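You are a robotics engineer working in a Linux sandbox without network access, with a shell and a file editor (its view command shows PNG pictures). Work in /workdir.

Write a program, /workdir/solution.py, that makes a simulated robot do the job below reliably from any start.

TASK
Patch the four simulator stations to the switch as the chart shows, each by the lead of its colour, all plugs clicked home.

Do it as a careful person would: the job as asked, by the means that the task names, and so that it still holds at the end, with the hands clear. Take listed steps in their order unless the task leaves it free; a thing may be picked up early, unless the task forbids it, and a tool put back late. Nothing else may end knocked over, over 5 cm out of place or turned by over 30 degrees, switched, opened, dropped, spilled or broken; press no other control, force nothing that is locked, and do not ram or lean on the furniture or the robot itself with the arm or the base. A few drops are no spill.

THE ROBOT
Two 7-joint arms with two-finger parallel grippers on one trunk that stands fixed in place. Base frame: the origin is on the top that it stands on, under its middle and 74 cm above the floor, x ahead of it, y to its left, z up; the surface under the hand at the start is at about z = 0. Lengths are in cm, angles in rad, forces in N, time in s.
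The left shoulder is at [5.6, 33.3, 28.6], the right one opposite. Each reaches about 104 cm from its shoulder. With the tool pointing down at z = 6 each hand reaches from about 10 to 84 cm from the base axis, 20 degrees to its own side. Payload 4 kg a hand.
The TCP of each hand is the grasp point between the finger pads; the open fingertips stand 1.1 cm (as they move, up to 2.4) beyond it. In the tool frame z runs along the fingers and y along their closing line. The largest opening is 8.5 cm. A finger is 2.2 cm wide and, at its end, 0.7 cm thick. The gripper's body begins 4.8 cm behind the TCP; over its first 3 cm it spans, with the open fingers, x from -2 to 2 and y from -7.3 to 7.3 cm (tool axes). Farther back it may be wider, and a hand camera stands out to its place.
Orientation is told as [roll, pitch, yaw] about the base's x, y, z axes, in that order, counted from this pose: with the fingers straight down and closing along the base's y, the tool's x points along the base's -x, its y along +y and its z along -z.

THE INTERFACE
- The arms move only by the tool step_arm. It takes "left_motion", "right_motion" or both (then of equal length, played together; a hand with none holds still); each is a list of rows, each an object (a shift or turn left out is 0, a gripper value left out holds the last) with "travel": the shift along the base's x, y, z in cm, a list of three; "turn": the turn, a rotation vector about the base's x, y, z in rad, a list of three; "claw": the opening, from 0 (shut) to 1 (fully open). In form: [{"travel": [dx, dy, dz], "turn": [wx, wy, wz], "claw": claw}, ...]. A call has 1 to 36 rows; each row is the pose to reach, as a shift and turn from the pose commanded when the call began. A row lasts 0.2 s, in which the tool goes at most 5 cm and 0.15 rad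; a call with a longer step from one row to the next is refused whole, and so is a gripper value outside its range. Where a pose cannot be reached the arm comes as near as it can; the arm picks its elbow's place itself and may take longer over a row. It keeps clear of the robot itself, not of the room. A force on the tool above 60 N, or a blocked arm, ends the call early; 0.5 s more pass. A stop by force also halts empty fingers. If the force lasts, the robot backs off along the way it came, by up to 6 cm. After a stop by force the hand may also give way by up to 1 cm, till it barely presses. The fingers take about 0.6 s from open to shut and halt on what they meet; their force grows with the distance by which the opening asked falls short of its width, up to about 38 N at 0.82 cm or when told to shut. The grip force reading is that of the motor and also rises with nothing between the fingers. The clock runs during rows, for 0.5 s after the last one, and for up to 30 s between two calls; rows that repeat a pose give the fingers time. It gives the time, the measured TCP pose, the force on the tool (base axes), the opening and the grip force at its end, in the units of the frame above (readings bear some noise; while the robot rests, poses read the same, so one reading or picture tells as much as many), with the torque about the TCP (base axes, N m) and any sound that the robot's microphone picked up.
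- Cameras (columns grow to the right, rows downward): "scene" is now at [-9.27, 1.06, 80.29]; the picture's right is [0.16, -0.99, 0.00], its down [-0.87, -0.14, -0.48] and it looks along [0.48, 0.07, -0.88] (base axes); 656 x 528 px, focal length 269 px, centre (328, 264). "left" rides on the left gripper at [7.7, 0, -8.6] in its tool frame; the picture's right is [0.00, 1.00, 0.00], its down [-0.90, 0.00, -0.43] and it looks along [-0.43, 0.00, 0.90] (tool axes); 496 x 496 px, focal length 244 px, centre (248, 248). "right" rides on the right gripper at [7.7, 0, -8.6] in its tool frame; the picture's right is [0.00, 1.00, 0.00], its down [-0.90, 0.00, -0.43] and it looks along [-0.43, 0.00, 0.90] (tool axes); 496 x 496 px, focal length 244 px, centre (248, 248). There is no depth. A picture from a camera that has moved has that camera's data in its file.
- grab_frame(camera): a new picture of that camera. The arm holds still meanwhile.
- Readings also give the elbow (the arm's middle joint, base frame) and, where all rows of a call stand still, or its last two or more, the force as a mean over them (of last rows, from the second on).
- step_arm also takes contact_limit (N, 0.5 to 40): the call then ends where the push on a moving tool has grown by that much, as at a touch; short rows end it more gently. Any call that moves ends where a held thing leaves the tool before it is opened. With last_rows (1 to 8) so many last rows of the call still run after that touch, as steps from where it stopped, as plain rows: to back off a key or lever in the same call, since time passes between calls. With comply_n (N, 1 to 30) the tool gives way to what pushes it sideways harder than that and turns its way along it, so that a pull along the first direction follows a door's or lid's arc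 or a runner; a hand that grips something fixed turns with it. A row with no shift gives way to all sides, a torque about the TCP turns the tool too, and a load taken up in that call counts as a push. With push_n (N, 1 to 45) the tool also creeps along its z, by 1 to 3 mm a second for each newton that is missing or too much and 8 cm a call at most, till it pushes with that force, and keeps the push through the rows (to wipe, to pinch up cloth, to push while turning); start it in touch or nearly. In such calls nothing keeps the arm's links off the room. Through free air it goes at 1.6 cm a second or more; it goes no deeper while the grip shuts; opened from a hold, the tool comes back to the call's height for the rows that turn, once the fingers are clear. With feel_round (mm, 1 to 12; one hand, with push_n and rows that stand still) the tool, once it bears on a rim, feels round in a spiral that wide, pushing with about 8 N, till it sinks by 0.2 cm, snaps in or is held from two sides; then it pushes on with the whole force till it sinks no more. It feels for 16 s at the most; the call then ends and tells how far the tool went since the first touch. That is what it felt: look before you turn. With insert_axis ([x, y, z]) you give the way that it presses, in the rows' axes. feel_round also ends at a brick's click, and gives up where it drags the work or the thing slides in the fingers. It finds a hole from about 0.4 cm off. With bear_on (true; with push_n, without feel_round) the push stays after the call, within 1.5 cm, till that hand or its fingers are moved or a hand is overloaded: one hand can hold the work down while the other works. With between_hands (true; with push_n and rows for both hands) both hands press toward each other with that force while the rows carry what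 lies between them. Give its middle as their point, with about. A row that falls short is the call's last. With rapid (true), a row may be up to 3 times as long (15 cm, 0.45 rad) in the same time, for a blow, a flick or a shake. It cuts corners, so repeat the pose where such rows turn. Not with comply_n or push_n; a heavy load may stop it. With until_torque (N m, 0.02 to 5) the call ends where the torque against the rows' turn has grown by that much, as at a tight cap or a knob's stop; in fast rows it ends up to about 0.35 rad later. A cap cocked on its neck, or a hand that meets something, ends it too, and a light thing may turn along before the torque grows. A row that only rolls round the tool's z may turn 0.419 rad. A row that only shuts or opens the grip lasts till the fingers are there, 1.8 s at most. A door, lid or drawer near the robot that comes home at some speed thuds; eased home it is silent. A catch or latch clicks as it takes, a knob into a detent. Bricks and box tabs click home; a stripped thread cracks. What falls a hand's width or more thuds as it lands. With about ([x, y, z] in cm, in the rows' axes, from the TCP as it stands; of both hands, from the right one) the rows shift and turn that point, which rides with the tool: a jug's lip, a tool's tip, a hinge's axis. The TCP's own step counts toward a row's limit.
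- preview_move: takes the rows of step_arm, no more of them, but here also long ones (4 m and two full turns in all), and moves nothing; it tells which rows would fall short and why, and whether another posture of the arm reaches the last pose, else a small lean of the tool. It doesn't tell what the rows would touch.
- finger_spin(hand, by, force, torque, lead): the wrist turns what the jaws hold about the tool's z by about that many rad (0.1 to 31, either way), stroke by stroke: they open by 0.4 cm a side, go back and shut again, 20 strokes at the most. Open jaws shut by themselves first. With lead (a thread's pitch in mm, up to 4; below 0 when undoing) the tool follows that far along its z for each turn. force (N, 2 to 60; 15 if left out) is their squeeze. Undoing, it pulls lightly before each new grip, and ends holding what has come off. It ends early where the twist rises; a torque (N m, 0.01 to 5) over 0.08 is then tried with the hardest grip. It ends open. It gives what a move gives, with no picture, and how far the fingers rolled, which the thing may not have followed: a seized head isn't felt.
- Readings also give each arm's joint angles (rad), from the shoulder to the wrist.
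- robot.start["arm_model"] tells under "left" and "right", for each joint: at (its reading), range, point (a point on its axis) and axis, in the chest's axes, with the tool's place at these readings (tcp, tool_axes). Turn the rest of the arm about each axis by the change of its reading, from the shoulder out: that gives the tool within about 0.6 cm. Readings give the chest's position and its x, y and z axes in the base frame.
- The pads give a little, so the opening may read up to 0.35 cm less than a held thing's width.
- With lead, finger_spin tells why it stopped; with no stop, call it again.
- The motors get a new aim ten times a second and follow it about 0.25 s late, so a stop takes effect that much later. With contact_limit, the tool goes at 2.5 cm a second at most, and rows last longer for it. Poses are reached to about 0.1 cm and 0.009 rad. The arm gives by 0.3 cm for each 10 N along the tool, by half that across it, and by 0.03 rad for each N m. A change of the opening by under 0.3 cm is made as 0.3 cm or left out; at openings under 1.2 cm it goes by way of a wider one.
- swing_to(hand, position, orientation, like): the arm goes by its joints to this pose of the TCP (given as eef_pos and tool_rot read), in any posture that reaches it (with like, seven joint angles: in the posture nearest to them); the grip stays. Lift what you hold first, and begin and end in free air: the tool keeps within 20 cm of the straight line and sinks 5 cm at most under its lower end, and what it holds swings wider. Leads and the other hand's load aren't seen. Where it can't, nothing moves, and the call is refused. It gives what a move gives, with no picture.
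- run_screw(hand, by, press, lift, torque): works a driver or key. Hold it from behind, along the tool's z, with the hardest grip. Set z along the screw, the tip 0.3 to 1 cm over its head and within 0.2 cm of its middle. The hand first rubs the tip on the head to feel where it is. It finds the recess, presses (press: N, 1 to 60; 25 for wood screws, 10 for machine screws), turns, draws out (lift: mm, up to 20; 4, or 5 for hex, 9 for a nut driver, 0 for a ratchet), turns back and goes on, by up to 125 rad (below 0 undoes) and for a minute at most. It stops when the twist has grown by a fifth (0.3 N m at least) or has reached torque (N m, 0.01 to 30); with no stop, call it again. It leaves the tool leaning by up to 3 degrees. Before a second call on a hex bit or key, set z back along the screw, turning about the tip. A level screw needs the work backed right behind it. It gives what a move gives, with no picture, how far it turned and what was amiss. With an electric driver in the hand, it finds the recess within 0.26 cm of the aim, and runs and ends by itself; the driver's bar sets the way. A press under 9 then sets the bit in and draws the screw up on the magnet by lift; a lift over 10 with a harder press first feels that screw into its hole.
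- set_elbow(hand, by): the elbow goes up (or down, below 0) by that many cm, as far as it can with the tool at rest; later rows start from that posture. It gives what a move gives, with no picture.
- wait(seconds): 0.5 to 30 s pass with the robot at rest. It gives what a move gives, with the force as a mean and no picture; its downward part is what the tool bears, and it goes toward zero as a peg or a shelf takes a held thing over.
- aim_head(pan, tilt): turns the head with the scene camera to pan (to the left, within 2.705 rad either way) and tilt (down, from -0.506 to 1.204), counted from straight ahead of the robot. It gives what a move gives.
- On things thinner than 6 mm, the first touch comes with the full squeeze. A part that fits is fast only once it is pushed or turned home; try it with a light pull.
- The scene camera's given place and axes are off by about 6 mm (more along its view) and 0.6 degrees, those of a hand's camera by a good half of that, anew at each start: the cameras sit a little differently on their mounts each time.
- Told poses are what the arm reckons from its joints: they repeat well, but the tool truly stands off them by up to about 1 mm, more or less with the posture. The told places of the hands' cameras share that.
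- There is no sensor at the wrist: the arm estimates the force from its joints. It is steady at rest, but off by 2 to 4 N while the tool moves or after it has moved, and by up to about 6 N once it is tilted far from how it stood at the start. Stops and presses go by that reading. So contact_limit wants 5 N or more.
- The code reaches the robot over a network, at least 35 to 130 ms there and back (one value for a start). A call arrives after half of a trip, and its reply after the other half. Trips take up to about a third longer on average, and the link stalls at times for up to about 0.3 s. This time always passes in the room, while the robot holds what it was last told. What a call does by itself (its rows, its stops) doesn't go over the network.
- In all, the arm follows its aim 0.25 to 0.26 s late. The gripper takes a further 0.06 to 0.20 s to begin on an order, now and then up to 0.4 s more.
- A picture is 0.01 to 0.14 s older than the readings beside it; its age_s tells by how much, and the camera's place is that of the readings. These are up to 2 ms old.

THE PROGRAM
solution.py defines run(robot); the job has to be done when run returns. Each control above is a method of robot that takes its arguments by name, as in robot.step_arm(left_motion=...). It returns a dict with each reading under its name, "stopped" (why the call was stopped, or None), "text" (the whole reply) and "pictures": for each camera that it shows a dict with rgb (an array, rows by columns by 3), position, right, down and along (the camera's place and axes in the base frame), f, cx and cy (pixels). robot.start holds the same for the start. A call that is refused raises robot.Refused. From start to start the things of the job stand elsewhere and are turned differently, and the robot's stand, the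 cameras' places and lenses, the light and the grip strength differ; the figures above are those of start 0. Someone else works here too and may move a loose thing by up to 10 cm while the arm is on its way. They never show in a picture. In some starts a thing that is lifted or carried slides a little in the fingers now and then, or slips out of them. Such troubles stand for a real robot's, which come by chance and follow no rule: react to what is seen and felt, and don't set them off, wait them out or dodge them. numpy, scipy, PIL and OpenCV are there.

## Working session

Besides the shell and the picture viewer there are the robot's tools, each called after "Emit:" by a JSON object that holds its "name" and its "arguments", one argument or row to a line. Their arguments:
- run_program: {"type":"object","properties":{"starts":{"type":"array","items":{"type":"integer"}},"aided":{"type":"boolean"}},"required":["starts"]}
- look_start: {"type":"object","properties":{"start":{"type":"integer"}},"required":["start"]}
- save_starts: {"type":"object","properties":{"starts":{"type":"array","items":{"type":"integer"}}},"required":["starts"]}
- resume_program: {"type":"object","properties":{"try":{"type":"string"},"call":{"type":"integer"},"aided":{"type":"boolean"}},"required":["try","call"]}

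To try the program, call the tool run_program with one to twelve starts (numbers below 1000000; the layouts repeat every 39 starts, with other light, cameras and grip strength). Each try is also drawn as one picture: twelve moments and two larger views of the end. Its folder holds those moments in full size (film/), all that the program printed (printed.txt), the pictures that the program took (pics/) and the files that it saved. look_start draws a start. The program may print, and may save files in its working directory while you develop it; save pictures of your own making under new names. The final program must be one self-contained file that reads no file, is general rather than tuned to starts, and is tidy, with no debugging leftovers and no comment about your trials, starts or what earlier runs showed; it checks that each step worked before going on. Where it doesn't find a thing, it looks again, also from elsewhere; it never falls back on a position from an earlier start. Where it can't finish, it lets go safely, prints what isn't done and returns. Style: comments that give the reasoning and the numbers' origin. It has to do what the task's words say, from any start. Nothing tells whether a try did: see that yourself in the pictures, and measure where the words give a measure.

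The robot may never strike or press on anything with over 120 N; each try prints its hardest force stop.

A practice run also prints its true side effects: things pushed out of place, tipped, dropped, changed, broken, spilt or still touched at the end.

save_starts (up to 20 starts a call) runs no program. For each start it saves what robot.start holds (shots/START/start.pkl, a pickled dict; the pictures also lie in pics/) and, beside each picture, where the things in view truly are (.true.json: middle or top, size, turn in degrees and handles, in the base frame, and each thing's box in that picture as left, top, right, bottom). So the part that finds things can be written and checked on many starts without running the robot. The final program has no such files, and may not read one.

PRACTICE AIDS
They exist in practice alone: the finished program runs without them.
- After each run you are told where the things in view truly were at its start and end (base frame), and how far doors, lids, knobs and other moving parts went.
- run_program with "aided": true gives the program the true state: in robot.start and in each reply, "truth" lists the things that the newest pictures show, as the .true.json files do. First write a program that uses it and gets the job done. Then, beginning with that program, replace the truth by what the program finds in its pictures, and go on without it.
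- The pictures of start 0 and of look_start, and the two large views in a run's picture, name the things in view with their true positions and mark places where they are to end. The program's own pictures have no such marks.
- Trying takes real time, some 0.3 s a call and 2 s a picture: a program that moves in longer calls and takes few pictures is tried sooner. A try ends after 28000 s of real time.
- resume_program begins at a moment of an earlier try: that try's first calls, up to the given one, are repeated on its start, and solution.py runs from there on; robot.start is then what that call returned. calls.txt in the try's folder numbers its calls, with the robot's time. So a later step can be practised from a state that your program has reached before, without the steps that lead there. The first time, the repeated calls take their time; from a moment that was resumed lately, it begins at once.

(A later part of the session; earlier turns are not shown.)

Emit:
{"name": "run_program", "arguments": {
  "starts": [16,19,33,31,11,12,14,15,21,22,28,24],
  "aided": true
}}

```text
start 16: the program ran to its end; ended at 940 s after 432 calls; force stops 0; side effects: none; picture: runs/035_start16/film.png
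truly, at the start (base frame, cm): red patch lead middle [26.6, 23.3, 0.3]; red network plug middle [25.6, 9.7, 0.7], turned -175.0 degrees; red network plug middle [29.8, 10.0, 0.7], turned -175.0 degrees; yellow patch lead middle [24.6, -19.6, 0.5]; yellow network plug middle [25.5, -5.9, 0.7], turned -15.0 degrees; yellow network plug middle [29.6, -7.0, 0.7], turned -10.0 degrees; green patch lead middle [18.9, 34.0, 0.3]; green network plug middle [16.3, 20.6, 0.7], turned 178.0 degrees; green network plug middle [20.5, 20.4, 0.7], turned 178.0 degrees; purple patch lead middle [24.9, -12.9, 0.3]; purple network plug middle [15.0, -3.4, 0.7], turned 37.0 degrees; purple network plug middle [18.3, -0.9, 0.7], turned 37.0 degrees; patch chart middle [55.8, 0.1, 13.3], turned -86.0 degrees
truly, at the end (base frame, cm): red patch lead middle [36.2, 18.6, 6.6]; red network plug middle [36.7, 3.9, 6.8], turned 90.0 degrees; red network plug middle [36.7, 17.8, 6.8], turned 90.0 degrees; yellow patch lead middle [35.3, 8.4, 7.5]; yellow network plug middle [36.7, 24.6, 6.8], turned 90.0 degrees; yellow network plug middle [36.7, -1.8, 6.8], turned 90.0 degrees; green patch lead middle [34.6, 5.9, 7.2]; green network plug middle [36.7, -7.4, 6.8], turned 90.0 degrees; green network plug middle [36.7, 11.0, 6.8], turned 91.0 degrees; purple patch lead middle [35.4, 3.8, 9.6]; purple network plug middle [36.7, -13.0, 6.8], turned 90.0 degrees; purple network plug middle [36.7, 21.2, 6.8], turned 90.0 degrees; small spray bottle middle [31.6, -57.0, 5.0], turned -90.0 degrees; lens brush middle [24.9, -57.0, 4.8], turned -90.0 degrees; swab tube middle [38.3, -57.0, 4.0], turned -90.0 degrees; teal caddy middle [28.3, -72.5, 1.4], turned -90.0 degrees
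 939.7 #432 v106 END filled [0, 1, 2, 4, 5, 6, 7, 8] setbacks 3

start 19: the program ran to its end; ended at 1433 s after 673 calls; force stops 1, the hardest at 60 N; side effects: none; picture: runs/035_start19/film.png
truly, at the start (base frame, cm): red patch lead middle [35.1, 29.4, 0.3]; red network plug middle [30.0, 16.8, 0.7], turned 167.0 degrees; red network plug middle [34.1, 15.7, 0.7], turned 167.0 degrees; yellow patch lead middle [28.8, -15.1, 0.4]; yellow network plug middle [30.2, -0.5, 0.7], turned -8.0 degrees; yellow network plug middle [33.9, -3.7, 0.7], turned -6.0 degrees; green patch lead middle [29.5, 24.8, 0.4]; green network plug middle [20.6, 15.1, 0.7], turned 150.0 degrees; green network plug middle [23.5, 12.0, 0.7], turned 146.0 degrees; purple patch lead middle [29.1, -16.1, 0.5]; purple network plug middle [21.2, -4.4, 0.7], turned 25.0 degrees; purple network plug middle [25.3, -3.4, 0.7], turned 31.0 degrees; patch chart middle [60.1, 10.7, 13.3], turned -87.0 degrees
truly, at the end (base frame, cm): red patch lead middle [40.3, 14.8, 7.9]; red network plug middle [41.7, 3.9, 6.8], turned 90.0 degrees; red network plug middle [41.6, 17.8, 6.9], turned 90.0 degrees; yellow patch lead middle [39.4, 9.1, 7.2]; yellow network plug middle [41.7, 24.6, 6.8], turned 90.0 degrees; yellow network plug middle [41.7, -1.8, 6.8], turned 90.0 degrees; green patch lead middle [39.5, 6.1, 6.8]; green network plug middle [41.7, -7.4, 6.8], turned 90.0 degrees; green network plug middle [41.7, 11.0, 6.8], turned 91.0 degrees; purple patch lead middle [39.2, 3.4, 8.3]; purple network plug middle [41.7, -13.0, 7.0], turned 89.0 degrees; purple network plug middle [41.7, 21.1, 7.1], turned 90.0 degrees; lens brush middle [29.9, -57.0, 4.8],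 turned -90.0 degrees; air duster can middle [23.3, -57.0, 5.0], turned -90.0 degrees; small spray bottle middle [36.6, -57.0, 5.0], turned -90.0 degrees; teal caddy middle [33.4, -72.5, 1.4], turned -90.0 degrees
1433.0 #673 v157 END filled [0, 1, 2, 4, 5, 6, 7, 8] setbacks 8

start 33: the program ran to its end; ended at 2300 s after 898 calls; force stops 0; side effects: net lead purple b is still touched; net lead yellow is still touched; net lead purple is still touched; picture: runs/035_start33/film.png
truly, at the start (base frame, cm): red patch lead middle [26.9, 29.6, 0.3]; red network plug middle [25.4, 16.0, 0.7], turned -177.0 degrees; red network plug middle [29.6, 16.2, 0.7], turned -177.0 degrees; yellow patch lead middle [26.3, -15.0, 0.4]; yellow network plug middle [25.8, -1.4, 0.7], turned -8.0 degrees; yellow network plug middle [29.9, -1.7, 0.7], turned -6.0 degrees; green patch lead middle [19.8, 33.1, 0.3]; green network plug middle [17.0, 19.7, 0.7], turned 177.0 degrees; green network plug middle [21.2, 19.5, 0.7], turned 177.0 degrees; purple patch lead middle [23.9, -13.0, 0.4]; purple network plug middle [18.2, -0.8, 0.7], turned 8.0 degrees; purple network plug middle [22.1, 0.7, 0.7], turned 17.0 degrees; patch chart middle [55.7, 7.4, 13.3], turned -92.0 degrees
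truly, at the end (base frame, cm): red patch lead middle [36.0, 17.1, 7.8]; red network plug middle [36.7, 3.9, 6.8], turned 91.0 degrees; red network plug middle [36.7, 17.8, 6.8], turned 90.0 degrees; yellow patch lead middle [36.0, 11.0, 9.5]; yellow network plug middle [36.7, 24.6, 6.8], turned 91.0 degrees; green patch lead middle [34.3, 5.5, 6.7]; green network plug middle [36.7, -7.3, 6.8], turned 90.0 degrees; green network plug middle [36.7, 11.0, 6.8], turned 91.0 degrees; purple patch lead middle [36.0, 5.1, 10.1]; purple network plug middle [36.7, -12.9, 6.8], turned -89.0 degrees; purple network plug middle [35.9, 21.8, 8.4], turned -90.0 degrees; patch chart middle [55.7, 7.4, 13.3], turned -92.0 degrees
2300.1 #899 v238 END filled [0, 2, 4, 5, 6, 7, 8] setbacks 23

start 31: the program ran to its end; ended at 947 s after 405 calls; force stops 0; side effects: none; picture: runs/035_start31/film.png
truly, at the start (base frame, cm): red patch lead middle [31.3, 58.6, 0.3]; red network plug middle [30.9, 44.9, 0.7], turned -173.0 degrees; red network plug middle [35.1, 45.5, 0.7], turned -173.0 degrees; yellow patch lead middle [31.7, 15.9, 0.3]; yellow network plug middle [31.2, 29.6, 0.7], turned -6.0 degrees; yellow network plug middle [35.3, 29.1, 0.7], turned -7.0 degrees; green patch lead middle [14.6, 58.4, 0.3]; green network plug middle [22.4, 47.1, 0.7], turned -154.0 degrees; purple patch lead middle [20.1, 19.5, 0.3]; purple network plug middle [20.5, 33.2, 0.7], turned -11.0 degrees; purple network plug middle [24.6, 32.4, 0.7], turned -11.0 degrees; orange cloth middle [34.7, -5.3, 1.9], its own corners [[27.6, 0.9, 2.8], [32.4, -5.0, 0.1], [30.6, -11.3, 0.1], [41.6, 1.8, 0.1]], 27% lying open; small spray bottle middle [36.6, -22.0, 5.0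], turned -90.0 degrees; swab tube middle [43.3, -22.0, 4.0], turned -90.0 degrees; lens brush middle [29.9, -22.0, 4.8], turned -90.0 degrees; air duster can middle [23.3, -22.0, 5.0], turned -90.0 degrees
truly, at the end (base frame, cm): red patch lead middle [39.6, 51.1, 7.0]; red network plug middle [41.7, 38.8, 6.8], turned 90.0 degrees; red network plug middle [41.7, 52.8, 6.8], turned -91.0 degrees; yellow patch lead middle [40.2, 43.8, 8.3]; yellow network plug middle [41.7, 59.6, 6.8], turned 90.0 degrees; yellow network plug middle [41.7, 33.2, 6.8], turned 90.0 degrees; green patch lead middle [36.8, 37.8, 15.5]; green network plug middle [41.7, 46.0, 6.8], turned -91.0 degrees; green network plug middle [41.7, 27.6, 6.8], turned -90.0 degrees; purple patch lead middle [40.7, 37.6, 9.7]; purple network plug middle [41.6, 56.2, 6.8], turned 90.0 degrees; purple network plug middle [41.7, 22.0, 6.8], turned 90.0 degrees; yellow stop collar middle [44.1, -64.3, 0.5], turned -90.0 degrees; patch chart middle [61.6, 31.0, 13.3], turned -87.0 degrees; teal caddy middle [33.4, -37.5, 1.4], turned -90.0 degrees
 946.9 #405 v97 END filled [0, 1, 2, 4, 5, 6, 7, 8] setbacks 1

start 11: the program ran to its end; ended at 2301 s after 991 calls; force stops 0; side effects: none; picture: runs/035_start11/film.png
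truly, at the start (base frame, cm): red patch lead middle [28.7, 21.9, 0.3]; red network plug middle [25.4, 8.6, 0.7], turned 175.0 degrees; red network plug middle [29.6, 8.2, 0.7], turned 175.0 degrees; yellow patch lead middle [25.5, -14.3, 0.3]; yellow network plug middle [25.2, -0.3, 0.7], turned -20.0 degrees; yellow network plug middle [29.2, -1.8, 0.7], turned -20.0 degrees; green patch lead middle [16.0, 21.2, 0.3]; green network plug middle [13.1, 7.8, 0.7], turned 177.0 degrees; green network plug middle [17.3, 7.6, 0.7], turned 177.0 degrees; purple patch lead middle [20.8, -22.3, 0.3]; purple network plug middle [17.1, -9.1, 0.7], turned 7.0 degrees; purple network plug middle [21.3, -8.6, 0.7], turned 7.0 degrees; patch chart middle [56.1, 6.5, 13.3], turned -88.0 degrees
truly, at the end (base frame, cm): red patch lead middle [34.8, 16.0, 7.2]; yellow patch lead middle [35.0, 9.2, 6.9]; yellow network plug middle [36.7, 24.6, 6.8], turned -90.0 degrees; yellow network plug middle [36.7, -1.8, 6.8], turned 89.0 degrees; green patch lead middle [34.0, 5.1, 6.7]; green network plug middle [36.7, -7.4, 6.8], turned -89.0 degrees; purple patch lead middle [32.9, -4.6, 3.7]; purple network plug middle [36.7, -13.1, 6.9], turned 90.0 degrees; purple network plug middle [22.3, 9.3, 1.7], turned 66.0 degrees; small spray bottle middle [31.6, -57.0, 5.0], turned -90.0 degrees; lens brush middle [24.9, -57.0, 4.8], turned -90.0 degrees; swab tube middle [38.3, -57.0, 4.0], turned -90.0 degrees; teal caddy middle [28.4, -72.5, 1.4], turned -90.0 degrees; air duster can middle [18.3, -57.0, 5.0], turned -90.0 degrees; patch chart middle [56.1, 6.5, 13.3], turned -88.0 degrees; orange cloth middle [29.7, -40.3, 1.9], its own corners [[22.6, -34.1, 2.8], [27.5, -40.0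, 0.1], [25.6, -46.3, 0.1], [36.6, -33.2, 0.1]], 27% lying open
2301.2 #992 v239 END filled [0, 2, 4, 5, 6, 7, 8] setbacks 23

start 12: the program ran to its end; ended at 967 s after 436 calls; force stops 0; side effects: none; picture: runs/035_start12/film.png
truly, at the start (base frame, cm): red patch lead middle [33.4, 21.8, 0.3]; red network plug middle [31.3, 8.4, 0.7], turned 176.0 degrees; red network plug middle [35.3, 8.1, 0.7], turned 180.0 degrees; yellow patch lead middle [35.2, -12.7, 0.3]; yellow network plug middle [30.0, -0.2, 0.7], turned 17.0 degrees; yellow network plug middle [34.0, 1.1, 0.7], turned 17.0 degrees; green patch lead middle [30.5, 26.6, 0.4]; green network plug middle [22.0, 15.8, 0.7], turned 151.0 degrees; green network plug middle [25.7, 13.8, 0.7], turned 152.0 degrees; purple patch lead middle [29.8, -18.7, 0.3]; purple network plug middle [21.4, -7.8, 0.7], turned 29.0 degrees; purple network plug middle [25.1, -5.8, 0.7], turned 29.0 degrees; patch chart middle [61.8, 6.0, 13.3], turned -89.0 degrees; orange cloth middle [34.7, -40.3, 1.9], its own corners [[27.6, -34.1, 2.8], [32.5, -40.0, 0.1], [30.6, -46.3, 0.1], [41.6, -33.2, 0.1]], 27% lying open
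truly, at the end (base frame, cm): red patch lead middle [49.1, 11.6, 15.7]; red network plug middle [41.7, 17.8, 6.8], turned 90.0 degrees; red network plug middle [41.7, 3.8, 6.8], turned 90.0 degrees; yellow patch lead middle [39.8, 8.9, 7.5]; yellow network plug middle [41.7, 24.6, 6.8], turned 90.0 degrees; yellow network plug middle [41.7, -1.8, 6.8], turned 91.0 degrees; green patch lead middle [39.9, 6.1, 7.2]; green network plug middle [41.7, -7.4, 6.8], turned 90.0 degrees; green network plug middle [41.7, 11.0, 6.8], turned 90.0 degrees; purple patch lead middle [41.4, 2.5, 10.1]; purple network plug middle [41.7, -13.0, 6.8], turned 90.0 degrees; purple network plug middle [41.7, 21.2, 6.8], turned 91.0 degrees; lens brush middle [29.9, -57.0, 4.8], turned -90.0 degrees; air duster can middle [23.3, -57.0, 5.0], turned -90.0 degrees; small spray bottle middle [36.6, -57.0, 5.0], turned -90.0 degrees; teal caddy middle [33.4, -72.5, 1.4], turned -90.0 degrees
 967.1 #436 v107 END filled [0, 1, 2, 4, 5, 6, 7, 8] setbacks 3

start 14: the program ran to its end; ended at 2054 s after 869 calls; force stops 0; side effects: none; picture: runs/035_start14/film.png
truly, at the start (base frame, cm): red patch lead middle [33.1, 35.3, 0.3]; red network plug middle [29.5, 22.1, 0.7], turned 174.0 degrees; red network plug middle [33.7, 21.6, 0.7], turned 174.0 degrees; yellow patch lead middle [34.8, -6.4, 0.4]; yellow network plug middle [30.7, 6.6, 0.7], turned 9.0 degrees; yellow network plug middle [34.9, 7.2, 0.7], turned 9.0 degrees; green patch lead middle [17.3, 32.8, 0.3]; green network plug middle [21.3, 19.7, 0.7], turned -154.0 degrees; green network plug middle [25.1, 21.5, 0.7], turned -154.0 degrees; purple patch lead middle [27.5, -8.1, 0.3]; purple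 network plug middle [22.3, 4.6, 0.7], turned 14.0 degrees; purple network plug middle [26.4, 5.6, 0.7], turned 14.0 degrees; patch chart middle [59.7, 5.6, 13.3], turned -90.0 degrees; orange cloth middle [34.7, -35.3, 1.9], its own corners [[27.6, -29.1, 2.8], [32.4, -35.0, 0.1], [30.6, -41.3, 0.1], [41.6, -28.2, 0.1]], 27% lying open
truly, at the end (base frame, cm): red patch lead middle [45.8, 22.5, 8.0]; red network plug middle [41.7, 22.8, 6.8], turned -91.0 degrees; red network plug middle [41.7, 8.8, 6.9], turned 90.0 degrees; yellow patch lead middle [40.6, 13.8, 8.0]; yellow network plug middle [41.7, 29.6, 6.8], turned -89.0 degrees; yellow network plug middle [41.7, 3.1, 7.1], turned 90.0 degrees; green patch lead middle [39.5, 10.8, 6.9]; green network plug middle [41.7, -2.4, 6.8], turned 89.0 degrees; green network plug middle [41.7, 16.0, 6.8], turned 90.0 degrees; purple patch lead middle [44.8, 9.3, 14.0]; purple network plug middle [41.7, 26.2, 6.8], turned -90.0 degrees; purple network plug middle [41.7, -8.0, 6.7], turned -89.0 degrees; teal caddy middle [33.3, -67.5, 1.4], turned -90.0 degrees; lens brush middle [29.9, -52.0, 4.8], turned -90.0 degrees; small spray bottle middle [36.6, -52.0, 5.0], turned -90.0 degrees; air duster can middle [23.3, -52.0, 5.0], turned -90.0 degrees
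2053.8 #869 v203 END filled [0, 1, 2, 4, 5, 6, 7, 8] setbacks 17

start 15: the program ran to its end; ended at 2301 s after 1093 calls; force stops 0; side effects: none; picture: runs/035_start15/film.png
truly, at the start (base frame, cm): red patch lead middle [26.5, 25.2, 0.3]; red network plug middle [24.8, 11.6, 0.7], turned -178.0 degrees; red network plug middle [29.0, 11.8, 0.7], turned -178.0 degrees; yellow patch lead middle [29.4, -12.2, 0.3]; yellow network plug middle [25.9, 1.1, 0.7], turned 6.0 degrees; yellow network plug middle [30.1, 1.5, 0.7], turned 6.0 degrees; green patch lead middle [17.0, 29.9, 0.3]; green network plug middle [18.7, 16.3, 0.7], turned -164.0 degrees; green network plug middle [22.8, 17.5, 0.7], turned -164.0 degrees; purple patch lead middle [12.3, -8.6, 0.3]; purple network plug middle [11.7, 5.1, 0.7], turned -6.0 degrees; purple network plug middle [15.9, 4.6, 0.7], turned -6.0 degrees; patch chart middle [55.7, 11.0, 13.3], turned -92.0 degrees
truly, at the end (base frame, cm): red patch lead middle [36.2, 16.3, 8.9]; red network plug middle [36.7, 3.9, 6.8], turned 90.0 degrees; red network plug middle [36.7, 17.8, 6.8], turned 91.0 degrees; yellow patch lead middle [38.2, 9.7, 8.2]; yellow network plug middle [36.7, 24.6, 6.8], turned 90.0 degrees; green patch lead middle [32.4, 4.3, 6.7]; green network plug middle [36.7, 11.0, 6.8], turned 90.0 degrees; purple patch lead middle [8.4, -3.6, 0.5]; purple network plug middle [19.7, 3.7, 0.7], turned -66.0 degrees; purple network plug middle [15.6, 4.2, 0.9], turned 10.0 degrees; small spray bottle middle [31.6, -57.0, 5.0], turned -90.0 degrees; lens brush middle [24.9, -57.0, 4.8], turned -90.0 degrees; swab tube middle [38.3, -57.0, 4.0], turned -90.0 degrees; teal caddy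 middle [28.3, -72.5, 1.4], turned -90.0 degrees; air duster can middle [18.3, -57.0, 5.0], turned -90.0 degrees; patch chart middle [55.7, 11.0, 13.3], turned -92.0 degrees
2300.9 #1094 v326 END filled [0, 2, 4, 5, 7] setbacks 22

start 21: the program ran to its end; ended at 950 s after 450 calls; force stops 1, the hardest at 60 N; side effects: none; picture: runs/035_start21/film.png
truly, at the start (base frame, cm): red patch lead middle [25.2, 25.8, 0.7]; red network plug middle [25.8, 12.4, 0.7], turned -170.0 degrees; red network plug middle [29.9, 13.1, 0.7], turned -170.0 degrees; yellow patch lead middle [29.2, -14.8, 0.4]; yellow network plug middle [25.0, -2.2, 0.7], turned 9.0 degrees; yellow network plug middle [28.6, -0.7, 0.7], turned 10.0 degrees; green patch lead middle [26.3, 34.9, 0.2]; green network plug middle [19.4, 23.1, 0.7], turned 158.0 degrees; green network plug middle [23.3, 21.6, 0.7], turned 158.0 degrees; purple patch lead middle [23.0, -14.7, 0.4]; purple network plug middle [15.0, -3.4, 0.7], turned 27.0 degrees; purple network plug middle [19.0, -1.8, 0.7], turned 25.0 degrees; patch chart middle [57.6, 1.2, 13.3], turned -89.0 degrees
truly, at the end (base frame, cm): red patch lead middle [39.2, 17.7, 9.8]; red network plug middle [36.7, 3.8, 6.8], turned 90.0 degrees; red network plug middle [36.7, 17.8, 6.8], turned 90.0 degrees; yellow patch lead middle [35.8, 8.6, 9.3]; yellow network plug middle [36.7, 24.5, 6.8], turned 90.0 degrees; yellow network plug middle [36.7, -1.8, 6.8], turned 90.0 degrees; green patch lead middle [36.9, 9.4, 11.4]; green network plug middle [36.7, -7.3, 6.8], turned 90.0 degrees; green network plug middle [36.7, 11.0, 6.9], turned 91.0 degrees; purple patch lead middle [35.8, 4.4, 10.4]; purple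 network plug middle [36.7, 21.3, 6.8], turned 90.0 degrees; purple network plug middle [36.7, -13.0, 6.8], turned 91.0 degrees; small spray bottle middle [31.6, -57.0, 5.0], turned -90.0 degrees; lens brush middle [24.9, -57.0, 4.8], turned -90.0 degrees; swab tube middle [38.3, -57.0, 4.0], turned -90.0 degrees; teal caddy middle [28.4, -72.5, 1.4], turned -90.0 degrees
 950.2 #450 v103 END filled [0, 1, 2, 4, 5, 6, 7, 8] setbacks 2

start 22: the program ran to its end; ended at 2305 s after 1086 calls; force stops 0; side effects: none; picture: runs/035_start22/film.png
truly, at the start (base frame, cm): red patch lead middle [34.2, 28.8, 0.3]; red network plug middle [31.1, 15.7, 0.7], turned 171.0 degrees; red network plug middle [35.3, 15.0, 0.7], turned 171.0 degrees; yellow patch lead middle [31.9, -13.5, 0.3]; yellow network plug middle [30.6, 0.1, 0.7], turned -3.0 degrees; yellow network plug middle [34.8, -0.1, 0.7], turned -3.0 degrees; green patch lead middle [19.4, 30.4, 0.3]; green network plug middle [17.5, 16.8, 0.7], turned -179.0 degrees; green network plug middle [21.7, 16.9, 0.7], turned -179.0 degrees; purple patch lead middle [18.5, -17.0, 0.3]; purple network plug middle [22.1, -3.8, 0.7], turned -24.0 degrees; purple network plug middle [26.0, -5.5, 0.7], turned -24.0 degrees; patch chart middle [60.9, 12.7, 13.3], turned -88.0 degrees; orange cloth middle [34.7, -35.3, 1.9], its own corners [[27.6, -29.1, 2.8], [32.4, -35.0, 0.1], [30.6, -41.3, 0.1], [41.6, -28.2, 0.1]], 27% lying open
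truly, at the end (base frame, cm): red patch lead middle [41.1, 18.2, 8.1]; red network plug middle [41.7, 22.8, 6.9], turned -90.0 degrees; red network plug middle [41.7, 8.8, 6.8], turned 90.0 degrees; yellow patch lead middle [40.0, 13.6, 7.6]; yellow network plug middle [41.7, 29.6, 6.8], turned 90.0 degrees; yellow network plug middle [41.7, 3.2, 6.8], turned 89.0 degrees; green patch lead middle [39.1, 10.1, 7.2]; green network plug middle [41.7, 16.0, 6.9], turned 91.0 degrees; purple patch lead middle [32.8, -2.9, 3.3]; purple network plug middle [15.0, -5.5, 0.9], turned -97.0 degrees; purple network plug middle [41.7, -8.0, 6.8], turned 90.0 degrees
2305.1 #1087 v309 END filled [0, 2, 4, 5, 6, 7, 8] setbacks 24

start 28: the program ran to its end; ended at 2301 s after 1023 calls; force stops 0; side effects: none; picture: runs/035_start28/film.png
truly, at the start (base frame, cm): red patch lead middle [23.6, 26.6, 0.4]; red network plug middle [19.5, 13.8, 0.7], turned 168.0 degrees; red network plug middle [23.6, 13.0, 0.7], turned 168.0 degrees; yellow patch lead middle [20.3, -9.3, 0.3]; yellow network plug middle [19.1, 4.3, 0.7], turned -3.0 degrees; yellow network plug middle [23.3, 4.1, 0.7], turned -3.0 degrees; green patch lead middle [19.5, 27.7, 0.3]; green network plug middle [10.9, 17.1, 0.7], turned 150.0 degrees; green network plug middle [14.6, 15.0, 0.7], turned 150.0 degrees; purple patch lead middle [11.9, -14.5, 0.3]; purple network plug middle [10.6, -0.8, 0.7], turned -3.0 degrees; purple network plug middle [14.8, -1.1, 0.7], turned -3.0 degrees; patch chart middle [51.9, 10.8, 13.3], turned -92.0 degrees
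truly, at the end (base frame, cm): red patch lead middle [30.6, 22.0, 7.7]; red network plug middle [31.7, 8.8, 6.8], turned 90.0 degrees; yellow patch lead middle [30.5, 13.3, 8.6]; green patch lead middle [12.7, 22.3, 0.3]; green network plug middle [6.6, 11.3, 0.7], turned 170.0 degrees; green network plug middle [7.7, 8.9, 0.7], turned 152.0 degrees; purple patch lead middle [21.9, -3.0, 3.4]; purple network plug middle [31.7, -8.0, 6.8], turned 89.0 degrees; teal caddy middle [23.4, -67.5, 1.4], turned -90.0 degrees; swab tube middle [33.3, -52.0, 4.0], turned -90.0 degrees; small spray bottle middle [26.6, -52.0, 5.0], turned -90.0 degrees; lens brush middle [19.9, -52.0, 4.8], turned -90.0 degrees; air duster can middle [13.3, -52.0, 5.0], turned -90.0 degrees; yellow stop collar middle [34.1, -94.3, 0.5], turned -90.0 degrees; orange cloth middle [24.7, -35.3, 1.9], its own corners [[17.6, -29.1, 2.8], [22.4, -35.0, 0.1], [20.6, -41.3, 0.1], [31.6, -28.2, 0.1]], 27% lying open
2301.3 #1024 v271 END filled [0, 2, 5, 6, 8] setbacks 30

start 24: the program ran to its end; ended at 1190 s after 529 calls; force stops 0; side effects: none; picture: runs/035_start24/film.png
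truly, at the start (base frame, cm): red patch lead middle [34.3, 30.9, 0.3]; red network plug middle [29.7, 18.0, 0.7], turned 169.0 degrees; red network plug middle [33.8, 17.2, 0.7], turned 169.0 degrees; yellow patch lead middle [34.6, -14.8, 0.3]; yellow network plug middle [29.9, -2.0, 0.7], turned 12.0 degrees; yellow network plug middle [34.0, -1.1, 0.7], turned 12.0 degrees; green patch lead middle [25.3, 34.0, 0.3]; green network plug middle [22.0, 20.7, 0.7], turned 175.0 degrees; green network plug middle [26.2, 20.3, 0.7], turned 175.0 degrees; purple patch lead middle [22.0, -3.3, 0.3]; purple network plug middle [25.5, 9.9, 0.7], turned -23.0 degrees; purple network plug middle [29.3, 8.3, 0.7], turned -23.0 degrees; patch chart middle [61.4, 6.4, 13.3], turned -90.0 degrees; orange cloth middle [34.7, -40.3, 1.9], its own corners [[27.6, -34.1, 2.8], [32.4, -40.0, 0.1], [30.6, -46.3, 0.1], [41.6, -33.2, 0.1]], 27% lying open
truly, at the end (base frame, cm): red patch lead middle [40.6, 16.3, 8.2]; red network plug middle [41.7, 3.8, 6.8], turned 90.0 degrees; red network plug middle [41.7, 17.8, 6.8], turned 90.0 degrees; yellow patch lead middle [40.1, 8.5, 7.0]; yellow network plug middle [41.7, 24.5, 6.8], turned 90.0 degrees; yellow network plug middle [41.7, -1.8, 6.8], turned 90.0 degrees; green patch lead middle [39.5, 5.9, 7.0]; green network plug middle [41.7, -7.4, 6.8], turned 90.0 degrees; green network plug middle [41.7, 11.0, 6.8], turned 90.0 degrees; purple patch lead middle [40.7, 7.3, 9.7]; purple network plug middle [41.7, -13.0, 6.8], turned -90.0 degrees; purple network plug middle [41.7, 21.2, 6.9], turned 90.0 degrees; lens brush middle [29.9, -57.0, 4.8], turned -90.0 degrees; air duster can middle [23.3, -57.0, 5.0], turned -90.0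 degrees; small spray bottle middle [36.6, -57.0, 5.0], turned -90.0 degrees; teal caddy middle [33.3, -72.5, 1.4], turned -90.0 degrees
1189.7 #529 v127 END filled [0, 1, 2, 4, 5, 6, 7, 8] setbacks 5
```

```bash
cd /workdir && python tools/att.py 035_start33,035_start11,035_start22
```

```text
== 035_start33 [36.63, 11.2]
  96 v19 red (-7,17) h-87 p-0 r0 T0 r-62 p2F w1.40 OK
 166 v27 red (-12,17) h-128 p-2 r5 T0 l38 p5F
 193 v29 red (-12,17) h-126 p-12 r90 T0 l38 p5R w1.33 OK
 255 v37 yel (-7,-2) h83 p0 r-0 T0 l46/-0.13 p6F w1.43 NOSNAP OK
 369 v45 yel (-14,3) h108 p-1 r90 T3 l46 p0L w1.33 OK
 453 v52 gre (-15,20) h-93 p0 r0 T0 r70 p4F
 481 v55 gre (-15,20) h-93 p0 r0 T0 r70 p4F ref w1.40 OK
 559 v63 gre (-20,21) h-166 p-0 r90 T0 r38 p7R w1.27 OK
 645 v71 pur (-19,5) h-152 p-1 r-0 T3 r38 p1F MET
 690 v76 pur (-18,8) h-168 p-0 r0 T0 r38 p1F w1.33 CLASS
 738 v81 pur (-19,5) h-155 p-1 r-0 T4 r30 p1F w1.33 CLASS back_away-short
 782 v86 pur (-18,8) h-173 p-0 r0 T0 r70 p1F w1.33 CLASS
 817 v91 pur (-19,5) h-157 p-5 r-11 T4 r30/-0.19 p1F | (-19,5) h-157 p-5 r-11 T4 r80/-0.19 spot(-19,0) w1.33 CLASS back_away-short
 867 v96 pur (-18,9) h-175 p-0 r0 T0 r38 p1F | (-18,9) h-175 p-0 r0 T0 r80 spot(-18,14) w1.33 CLASS
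 917 v101 pur (-20,5) h-160 p-5 r-11 T5 r24/0.13 p1F | (-20,5) h-160 p-5 r-11 T5 r80/-0.20 spot(-19,0) w1.33 laid
 965 v106 pur (-19,0) h-133 p-7 r90 T5 r46 p8R w1.33 OK
1049 v114 pur (-17,10) h158 p-7 r90 T2 r38 p1F w1.33 CLASS
1097 v119 pur (-17,10) h160 p-6 r90 T2 r-54 p1R | (-17,10) h160 p-6 r90 T2 r80 spot(-19,4) w1.27 est(-0.6,0.4,1.4) OFFPORT
1202 v127 pur (-18,11) h-164 p-6 r90 T6 r-48 p1R | (-18,11) h-164 p-6 r90 T6 r80 spot(-19,4) w1.33 laid
1251 v132 pur (-18,4) h-130 p-7 r90 T6 r-48 p1R w1.33 est(-0.8,0.1,1.3) OFFPORT
1340 v140 pur (-17,5) h-105 p0 r90 T0 r-54 p1R | (-17,5) h-105 p0 r90 T0 r62 spot(-15,-3) w1.33 est(-1.1,0.3,1.5) OFFPORT
1420 v148 pur (-16,6) h-90 p0 r90 T0 r-48 p1R | (-16,6) h-90 p0 r90 T0 r62 spot(-22,0) w1.33 est(0.1,0.3,1.1) OFFPORT
1500 v156 pur (-16,6) h-87 p2 r83 T0 r-54/-0.13 p1R | (-16,6) h-87 p2 r83 T0 r62/-0.13 spot(-22,4) w1.33 est(-0.2,-0.5,1.1) OFFPORT
1577 v164 pur (-16,7) h-92 p1 r77 T0 r-54/-0.22 p1R | (-16,7) h-92 p1 r77 T0 r62/-0.22 spot(-15,0) w1.33 est(-0.0,0.2,1.3) OFFPORT
1728 v180 pur (-20,6) h-85 p1 r82 T0 r-54/-0.14 p1R w1.33 est(-0.0,0.2,1.5) OFFPORT
1806 v188 pur (-19,7) h-92 p1 r63 T0 r-54/-0.41 p1R | (-19,7) h-92 p1 r63 T0 r80/-0.41 spot(-19,0) w1.33 est(-0.5,-0.4,1.5) OFFPORT
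1895 v196 pur (-18,7) h-92 p-0 r65 T0 r-54/-0.41 p1R | (-18,7) h-92 p-0 r65 T0 r80/-0.41 spot(-12,4) w1.33 est(-0.0,0.2,1.3) OFFPORT
1982 v204 pur (-18,8) h-92 p1 r77 T0 r-48/-0.22 p1R | (-18,8) h-92 p1 r77 T0 r80/-0.22 spot(-12,4) w1.33 est(-0.1,-0.6,1.0) OFFPORT
2055 v212 pur MISSED
2109 v220 pur (-20,10) h-132 p-2 r54 T0 r-54/-0.41 p1R w1.33 est(-0.2,-0.5,1.1) OFFPORT
2202 v228 pur (-19,10) h-121 p-1 r62 T0 r-48/-0.41 p1R | (-19,10) h-121 p-1 r62 T0 r80/-0.41 spot(-22,4) MOVED 0.34/0.31
2247 v233 pur (-19,10) h-121 p-1 r63 T0 r-54/-0.41 p1R | (-19,10) h-121 p-1 r63 T0 r80/-0.41 spot(-19,4) w1.33 est(-1.0,0.6,1.4) OFFPORT
== 035_start11 [36.71, 11.13]
  74 v17 red (-7,9) h-95 p0 r0 T0 r70 p2F w1.40 OK
 134 v25 red (-12,10) h-113 p-0 r90 T0 r-54 p5R w1.33 OK
 215 v33 yel (-8,-2) h69 p0 r-0 T0 l38 p6F
 244 v36 yel (-8,-2) h68 p0 r-0 T0 l38 p6F PREVIEW
 286 v39 yel (-8,-2) h68 p-0 r-0 T0 l46 p6F w1.40 OK
 383 v47 yel (-12,-0) h104 p0 r-0 T0 l-54 p0L w1.40 CLASS
 423 v52 yel (-12,-0) h102 p-1 r-22 T0 r30/0.13 p0F | (-12,-0) h102 p-1 r-22 T0 l80/-0.30 spot(-15,3) w1.40 laid
 469 v57 yel (-15,3) h116 p-1 r42 T0 r30/0.41 p0F
 494 v60 yel (-15,3) h114 p-5 r44 T0 r30/0.41 p0F w1.36 est(0.3,-0.4,1.0) OFFPORT
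 594 v67 yel (-21,-1,z1.2) h117 p-21 r-0 T15 r24/0.24 p0F w1.44 OFFPORT
 683 v75 yel (-22,-2,z1.3) h101 p-13 r0 T19 l30 p0B | (-22,-2,z1.3) h101 p-13 r0 T19 r80 spot(-15,-0)
 707 v78 yel (-22,-2,z1.6) h99 p-17 r15 T19 l30/0.25 p0B | (-22,-2,z1.6) h99 p-17 r15 T19 l62/0.25 spot(-15,3) ref w1.27 >p0L OK
 799 v86 gre (-19,8) h-93 p0 r0 T0 r62 p4F
 827 v89 gre (-23,9) h-93 p0 r0 T0 r70 p4F w1.40 OK
 894 v97 gre (-18,7) h-144 p0 r90 T0 r46 p7R ref ref w1.27 OK
 984 v105 pur (-20,-10) h97 p-0 r-0 T0 l62 p8F
1012 v108 pur (-20,-10) h97 p-0 r-0 T0 l62 p8F w1.40 OK
1070 v116 pur (-13,-8) h147 p-0 r90 T0 r70 p1F | (-13,-8) h147 p-0 r90 T0 l80 spot(-15,-4)
1103 v118 pur (-13,-8) h147 p-0 r-0 T0 r70 p1F w1.33 CLASS
1141 v122 pur (-13,-8) h146 p0 r90 T0 r38/-0.41 p1R | (-13,-8) h146 p0 r90 T0 r80 spot(-18,-0) w1.27 laid
1189 v126 pur (-17,0) h143 p-0 r90 T0 r38 p1R w1.40 >p1F plug_in-touch
1259 v132 pur (-17,2) h-175 p2 r31 T0 r38/0.41 p1F w1.40 plug_in-touch
1330 v138 pur (-18,2) h-157 p1 r41 T0 r30/0.41 p1F | (-18,2) h-157 p1 r41 T0 r62/0.41 spot(-22,-0) w1.44 laid
1376 v143 pur (-22,0) h-149 p1 r40 T0 r30/0.41 p1F w1.44 LEFT
1428 v149 pur (-7,11,z2.2) h133 p-46 r-2 T47 r24 p1F w1.40 plug_in-touch
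1488 v155 pur (-7,12,z2.1) h126 p-46 r-6 T47 r30 p1F w1.40 plug_in-touch
1529 v161 pur (-6,15,z2.3) h131 p-53 r14 T50 r24 p1F MET
1566 v166 pur (-7,15,z2.0) h138 p-42 r12 T41 r38 p1F w1.44 LEFT
1608 v172 pur (-8,17,z1.2) h29 p-6 r132 T2 r-54/0.41 p1R w1.48 ASKEW
1650 v177 pur (-8,17,z1.1) h35 p-17 r140 T12 r30/-0.39 p1F w1.33 CLASS
1704 v182 pur MISSED
1766 v190 pur (-9,17) h48 p-5 r60 T10 r-54/-0.41 p1R w1.33 plug_in-touch
1821 v196 pur (-9,16) h31 p-13 r55 T11 r38/-0.40 p1R w1.33 plug_in-touch
1880 v201 pur (-9,16) h17 p-1 r61 T0 r30/-0.41 p1R | (-9,16) h17 p-1 r61 T0 r80/-0.41 spot(-12,7) w1.33 plug_in-touch
1944 v206 pur (-9,16) h23 p3 r37 T0 r38/0.41 p1F | (-9,16) h23 p3 r37 T0 r80/0.41 spot(-12,7) w1.92 ASKEW
1989 v210 pur MISSED
2040 v217 pur (-9,16) h24 p0 r70 T0 r-54/-0.30 p1R w1.33 plug_in-touch
2093 v223 pur (-9,16) h22 p1 r63 T0 r38/-0.41 p1R w1.27 plug_in-touch
2166 v229 pur (-14,13,z1.3) h-151 p25 r68 T-26 l62/0.23 p1L | (-14,13,z1.3) h-151 p25 r68 T-26 r80/-0.27 spot(-12,7)
2197 v232 pur (-14,13,z1.4) h-151 p26 r154 T-26 l62/0.37 p1L | (-14,13,z1.4) h-151 p26 r154 T-26 l80/-0.27 spot(-12,7) w1.92 ASKEW
2256 v237 pur (-14,13,z1.5) h-153 p30 r-21 T-26 l70/0.22 p1L | (-14,13,z1.5) h-153 p30 r-21 T-26 l80/-0.22 spot(-12,7) w1.33 laid
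== 035_start22 [41.83, 16.02]
  97 v18 red (-6,16) h-99 p-0 r0 T0 r70/0.13 p5F MET
 139 v23 red (-6,16) h-99 p-0 r0 T0 r70/0.13 p5F | (-6,16) h-99 p-0 r0 T0 r80/0.13 spot(-12,12) w1.45 laid
 195 v32 red (-11,12,z2.1) h-120 p-9 r28 T0 r62/0.40 p5F w1.51 ASKEW
 244 v41 red (-11,12,z1.9) h-120 p-2 r13 T0 l24/0.22 p5F
 267 v44 red (-11,12,z1.9) h-118 p-22 r136 T0 r-54/-0.38 p5F grip-short
 323 v53 red (-11,12,z1.6) h-121 p-9 r18 T0 r54/0.29 p5F w1.45 CLASS
 352 v60 red (-11,12,z2.1) h-119 p-3 r156 T0 r-62/-0.41 p5F MET
 442 v73 red (-27,7,z2.1) h-125 p1 r1 T0 r54 p5F w1.39 OK
 497 v81 red (-24,9) h-159 p-0 r90 T0 r38 p2F w1.28 CLASS
 544 v86 red (-24,9) h-159 p-0 r90 T0 l38 p2L
 570 v89 red (-24,9) h-158 p-0 r90 T0 l38 p2L w1.33 NOSNAP OK
 676 v97 yel (-7,-1) h87 p0 r-0 T0 l38/-0.13 p6F MET
 736 v102 yel (-7,-1) h87 p0 r-0 T0 l46/-0.13 p6F PREVIEW
 785 v105 yel (-7,-1) h87 p0 r-0 T0 l-48/-0.13 p6F | (-7,-1) h87 p0 r-0 T0 l80 spot(-8,5) w1.39 laid
 859 v110 yel (-8,5) h100 p0 r0 T0 r46/-0.13 p6F
 887 v113 yel (-8,5) h99 p-0 r-0 T0 r46/-0.13 p6F w1.45 OK
 963 v121 yel (-14,3) h130 p-0 r90 T0 l54 p0L
 991 v124 yel (-14,3) h131 p-0 r-0 T0 r30/-0.13 p0F w1.33 CLASS
1050 v129 yel (-14,3) h130 p-0 r90 T0 l54 p0L
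1075 v132 yel (-14,3) h131 p-0 r90 T0 l-54 p0L w1.33 OK
1190 v151 gre NEITHER
1239 v166 gre (-20,13,z9.8) h-147 p45 r86 T? l80 spot(-22,8) MOVED 1.00/1.00
1284 v172 gre (-25,17) h-112 p0 r1 T0 r70 p4F
1315 v175 gre (-26,18) h-97 p0 r0 T0 r70/-0.13 p4F MET
1351 v182 gre (-25,18) h-112 p-0 r0 T0 r62 p4F MET
1383 v187 gre (-26,17) h-97 p-0 r0 T0 r-62/-0.13 p4F | (-26,17) h-97 p-0 r0 T0 r80 spot(-26,12) MET
1458 v204 gre (-26,17) h-97 p0 r0 T0 r70/-0.13 p4F | (-26,17) h-97 p0 r0 T0 r80 spot(-26,12) MET
1491 v209 gre NEITHER
1520 v219 gre (-25,18) h-112 p-0 r0 T0 r70 p4F MET
1561 v224 gre (-26,17) h-96 p-0 r0 T0 r62/-0.13 p4F MET
1635 v235 gre (-26,18,z1.6) h-98 p-20 r11 T0 r54/-0.12 p4F | (-26,18,z1.6) h-98 p-20 r11 T0 r80/0.18 spot(-26,12) MISSED
1669 v240 gre (-25,17) h-110 p-0 r0 T0 r70 p4F | (-27,17) h-98 p-0 r0 T0 r80 spot(-26,12) MET
1766 v253 gre (-26,15) h-107 p0 r0 T0 r62 p4F MET
1799 v258 gre (-29,15) h-99 p-0 r-0 T0 r70/-0.13 p4F MET
1829 v263 gre (-26,15) h-106 p-0 r0 T0 r62 p4F w1.39 OK
1898 v271 gre (-25,17) h-160 p-0 r90 T0 r54 p7R w1.33 OK
1978 v279 pur (-16,-6) h64 p-0 r0 T0 l54 p8F
2006 v282 pur (-16,-6) h66 p0 r-0 T0 l54 p8F w1.39 OK
2077 v290 pur (-19,-5) h142 p-0 r90 T0 r30 p1F
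2100 v292 pur (-19,-5) h142 p-0 r90 T0 r30 p1F w1.28 CLASS
2145 v296 pur (-19,-5) h142 p-0 r90 T0 r-54 p1R | (-19,-5) h142 p-0 r90 T0 r80 spot(-26,-5) w1.33 laid
2190 v301 pur (-25,-6) h155 p-0 r90 T0 r-54 p1R w1.33 est(-1.0,0.1,1.5) OFFPORT
2291 v309 pur (-26,-6) h173 p-17 r90 T16 r38 p1R | (-26,-6) h173 p-17 r90 T16 r62 spot(-29,-12)
```

```bash
cd /workdir && python tools/att.py 035_start15,035_start28
```

```text
== 035_start15 [36.61, 11.04]
  69 v15 red (-8,12) h-87 p-0 r0 T0 r-62 p2F w1.39 OK
 127 v23 red (-13,13) h-127 p-0 r0 T0 l38 p5F
 149 v25 red (-13,13) h-127 p-0 r90 T0 l38 p5R w1.28 OK back_away-short
 232 v33 yel (-6,1) h96 p0 r0 T0 l46/-0.26 p6F w1.51 ASKEW
 297 v38 yel (-7,1) h96 p-0 r0 T0 l54/-0.13 p6F MET
 337 v43 yel (-7,1) h95 p-0 r0 T0 l-48/-0.26 p6F | (-7,1) h95 p-0 r0 T0 l80/-0.13 spot(-15,-0) w1.48 laid
 392 v48 yel (-15,-0) h135 p-4 r-2 T3 l38 p6F w1.45 OK
 470 v56 yel (-12,1) h122 p-0 r-0 T0 r30/-0.13 p0F
 505 v59 yel (-12,1) h121 p-3 r-4 T0 r30 p0F w1.33 CLASS
 549 v64 yel (-12,1) h122 p-0 r90 T0 l46 p0L
 579 v67 yel (-12,1) h123 p-0 r90 T0 l46 p0L w1.28 plug_in-touch
 674 v73 yel (-12,1) h125 p-0 r90 T3 l54 p0L | (-12,1) h125 p-0 r90 T3 l80 spot(-11,7) w1.28 plug_in-touch
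 762 v79 yel (-12,1) h125 p-5 r86 T5 l38 p0L | (-12,1) h125 p-5 r86 T5 l80 spot(-11,7) w1.33 laid
 815 v84 yel (-12,7) h115 p-1 r90 T6 l-54 p0L w1.33 plug_in-touch
 872 v90 yel (-12,7) h119 p-0 r90 T6 l38 p0L ref w1.33 POP#388 NOSNAP OK
     OUT yellow
 995 v101 inspect filled [0, 2, 5] latches 3 (1.1s)
1040 v115 yel NEITHER
1102 v134 yel NEITHER
1161 v153 yel MISSED
1251 v172 yel NEITHER
1312 v191 yel MISSED
1416 v210 yel NEITHER
1476 v229 yel NEITHER
1538 v248 yel MISSED
1603 v256 gre (-14,18) h-73 p0 r0 T0 r70 p4F
1627 v259 gre (-14,18) h-73 p-0 r0 T0 r-62/-0.13 p4F w1.45 est(-0.3,0.1,0.9) OFFPORT
1692 v267 gre (-18,18) h-104 p-0 r0 T0 r70 p4F w1.39 OK
1755 v275 gre (-14,15) h171 p9 r90 T-9 r62 p7R PREVIEW
1793 v278 gre (-14,15) h171 p9 r0 T-9 l62 p7F | (-14,15) h171 p9 r0 T-9 r80 spot(-18,14)
1819 v281 gre (-14,15) h170 p7 r0 T-9 l62 p7F w1.33 CLASS
1868 v286 gre (-14,15) h168 p5 r113 T-5 r62/0.41 p7R | (-14,15) h168 p5 r113 T-5 l80/0.41 spot(-12,21) w1.28 laid
1924 v291 gre (-12,20) h125 p0 r90 T0 r54 p7R
1952 v294 gre (-12,20) h125 p-0 r90 T0 r54 p7R w1.28 OK
2040 v302 pur (-21,4) h83 p-0 r-0 T0 l54 p8F
2064 v304 pur (-21,4) h84 p-0 r-0 T0 l54 p8F w1.39 OFFPORT
2147 v312 pur (-18,3) h26 p0 r-0 T0 r70 p1F
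2177 v315 pur (-18,3) h25 p-0 r-0 T0 r70 p1F PREVIEW
2207 v318 pur (-18,3) h26 p-0 r-0 T0 r70 p1F | (-18,3) h26 p-0 r-0 T0 r80 spot(-15,-0) PREVIEW
2240 v321 pur (-21,4) h97 p-13 r0 T5 l46 p8F | (-21,4) h97 p-13 r0 T5 r80 spot(-15,7)
2270 v324 pur (-21,4) h98 p0 r-0 T5 l46 p8F | (-21,4) h98 p0 r-0 T5 l80 spot(-18,10) w1.45 LEFT
== 035_start28 [31.73, 16.0]
  90 v15 red (-8,14) h-102 p-0 r0 T0 r70 p2F
 115 v18 red (-8,14) h-102 p-0 r0 T0 r70 p2F w1.40 OK
 181 v26 red (-13,15) h-119 p-5 r90 T1 r-54 p5R w1.28 CLASS
 231 v31 red (-13,15) h-121 p-0 r90 T1 l46/-0.13 p5R | (-13,15) h-121 p-0 r90 T1 r80 spot(-8,12)
 263 v34 red (-13,15) h-119 p-4 r103 T1 l46/-0.26 p5R | (-13,15) h-119 p-4 r103 T1 l100/-0.13 spot(-8,12) w1.40 CLASS
 297 v38 red (-13,15) h-119 p-8 r-180 T2 l24 p5F | (-13,15) h-119 p-8 r-180 T2 l100 spot(-8,12) w1.28 CLASS
 330 v42 red (-13,15) h-119 p-11 r90 T2 l38/-0.25 p5R | (-13,15) h-119 p-11 r90 T2 l100 spot(-8,12) w1.36 CLASS
 360 v46 red ref
 431 v53 red (-21,11) h-132 p8 r0 T0 r-54 p5F
 452 v56 red (-21,10) h-130 p-0 r0 T0 r46 p5F w1.40 OK
 517 v64 yel (-8,3) h85 p-2 r-1 T0 l38 p6F
 549 v67 yel (-8,4) h85 p-0 r-0 T0 l38 p6F w1.40 OK
 633 v75 yel (-13,4) h122 p-0 r-0 T0 r24/-0.26 p0F | (-13,4) h122 p-0 r-0 T0 l80 spot(-18,5)
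 668 v78 yel (-13,3) h123 p-0 r90 T0 r46 p0R | (-13,3) h123 p-0 r90 T0 r80 spot(-18,5) w1.32 SLIP
 780 v86 yel (-13,3) h140 p-13 r90 T13 r38 p0R | (-13,3) h140 p-13 r90 T13 r80 spot(-11,-9) w1.40 CLASS
 844 v91 yel (-13,3) h138 p-14 r-8 T13 r24/-0.14 p0F | (-13,3) h138 p-14 r-8 T13 r80/-0.14 spot(-11,8) w1.40 OK
 934 v99 gre (-25,13) h-100 p0 r-0 T0 r70/-0.26 p4F w1.52 ASKEW
 971 v104 gre (-24,10) h-116 p-0 r0 T0 r54/-0.13 p4F MET
1002 v109 gre (-24,10) h-116 p-0 r0 T0 r46/-0.13 p4F MET
1037 v114 gre (-25,12) h-99 p0 r0 T0 r-62/-0.41 p4F w1.60 ASKEW
1080 v119 gre (-24,10) h-117 p-0 r0 T0 r-54/-0.13 p4F MET
1112 v124 gre MISSED
1158 v131 gre (-24,10) h-116 p-0 r0 T0 r54/-0.13 p4F MET
1188 v136 gre (-24,10) h-116 p0 r0 T0 r70 p4F MET
1215 v141 gre (-25,12) h-99 p0 r0 T0 r-62/-0.41 p4F w1.60 ASKEW
1257 v146 gre (-25,12) h-99 p0 r0 T0 r62/-0.41 p4F w1.60 ASKEW
1297 v151 gre ref ref ref ref NOWAY
1340 v158 gre (-24,10) h-117 p-0 r0 T0 r70 p4F MET
1367 v163 gre (-24,10) h-117 p0 r0 T0 r54/-0.13 p4F MET
1399 v168 gre (-25,12) h-99 p-0 r0 T0 r62/-0.41 p4F w1.60 ASKEW
1448 v173 gre (-24,10) h-117 p-0 r0 T0 r54/-0.13 p4F | (-25,12) h-99 p-0 r0 T0 r80 spot(-18,12) MET
1482 v178 gre NEITHER
1516 v185 gre (-24,10) h-117 p-0 r0 T0 r70 p4F MET
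1543 v190 gre (-24,10) h-117 p-0 r0 T0 r54/-0.13 p4F MET
1575 v195 gre (-25,12) h-99 p-0 r0 T0 r62/-0.41 p4F w1.60 ASKEW
1626 v200 gre (-24,10) h-117 p-0 r0 T0 r46/-0.13 p4F MET
1666 v205 pur (-17,-2) h87 p0 r0 T0 l46/0.13 p8F | (-17,-2) h87 p0 r0 T0 r80 spot(-11,1)
1701 v208 pur (-17,-2) h85 p-0 r-0 T0 l-48/0.13 p8F w1.44 est(0.0,-0.4,0.7) OK
1769 v216 pur (-21,-2) h139 p-0 r90 T0 r24 p1F | (-21,-2) h139 p-0 r90 T0 l80 spot(-11,1)
1827 v218 pur (-21,-3) h140 p-0 r90 T0 r24 p1F | (-21,-3) h140 p-0 r90 T0 r80 spot(-18,1) w1.32 CLASS
1898 v224 pur (-21,-3) h141 p-0 r91 T0 r38 p1R | (-21,-3) h141 p-0 r91 T0 r80 spot(-18,1) w1.32 SLIP
2021 v233 pur (-22,-3,z1.2) h122 p-14 r59 T13 l-62/-0.40 p1R | (-22,-3,z1.2) h122 p-14 r59 T13 r80/0.13 spot(-18,1)
2064 v236 pur (-22,-3,z1.4) h122 p-13 r49 T13 l-62/-0.40 p1R | (-22,-3,z1.4) h122 p-13 r49 T13 l80/0.40 spot(-11,-2) w1.48 ASKEW
2132 v243 pur (-22,-3,z1.4) h120 p-15 r89 T13 l-54 p1R | (-22,-3,z1.4) h120 p-15 r89 T13 l80 spot(-18,1) MOVED 0.79/0.68
```

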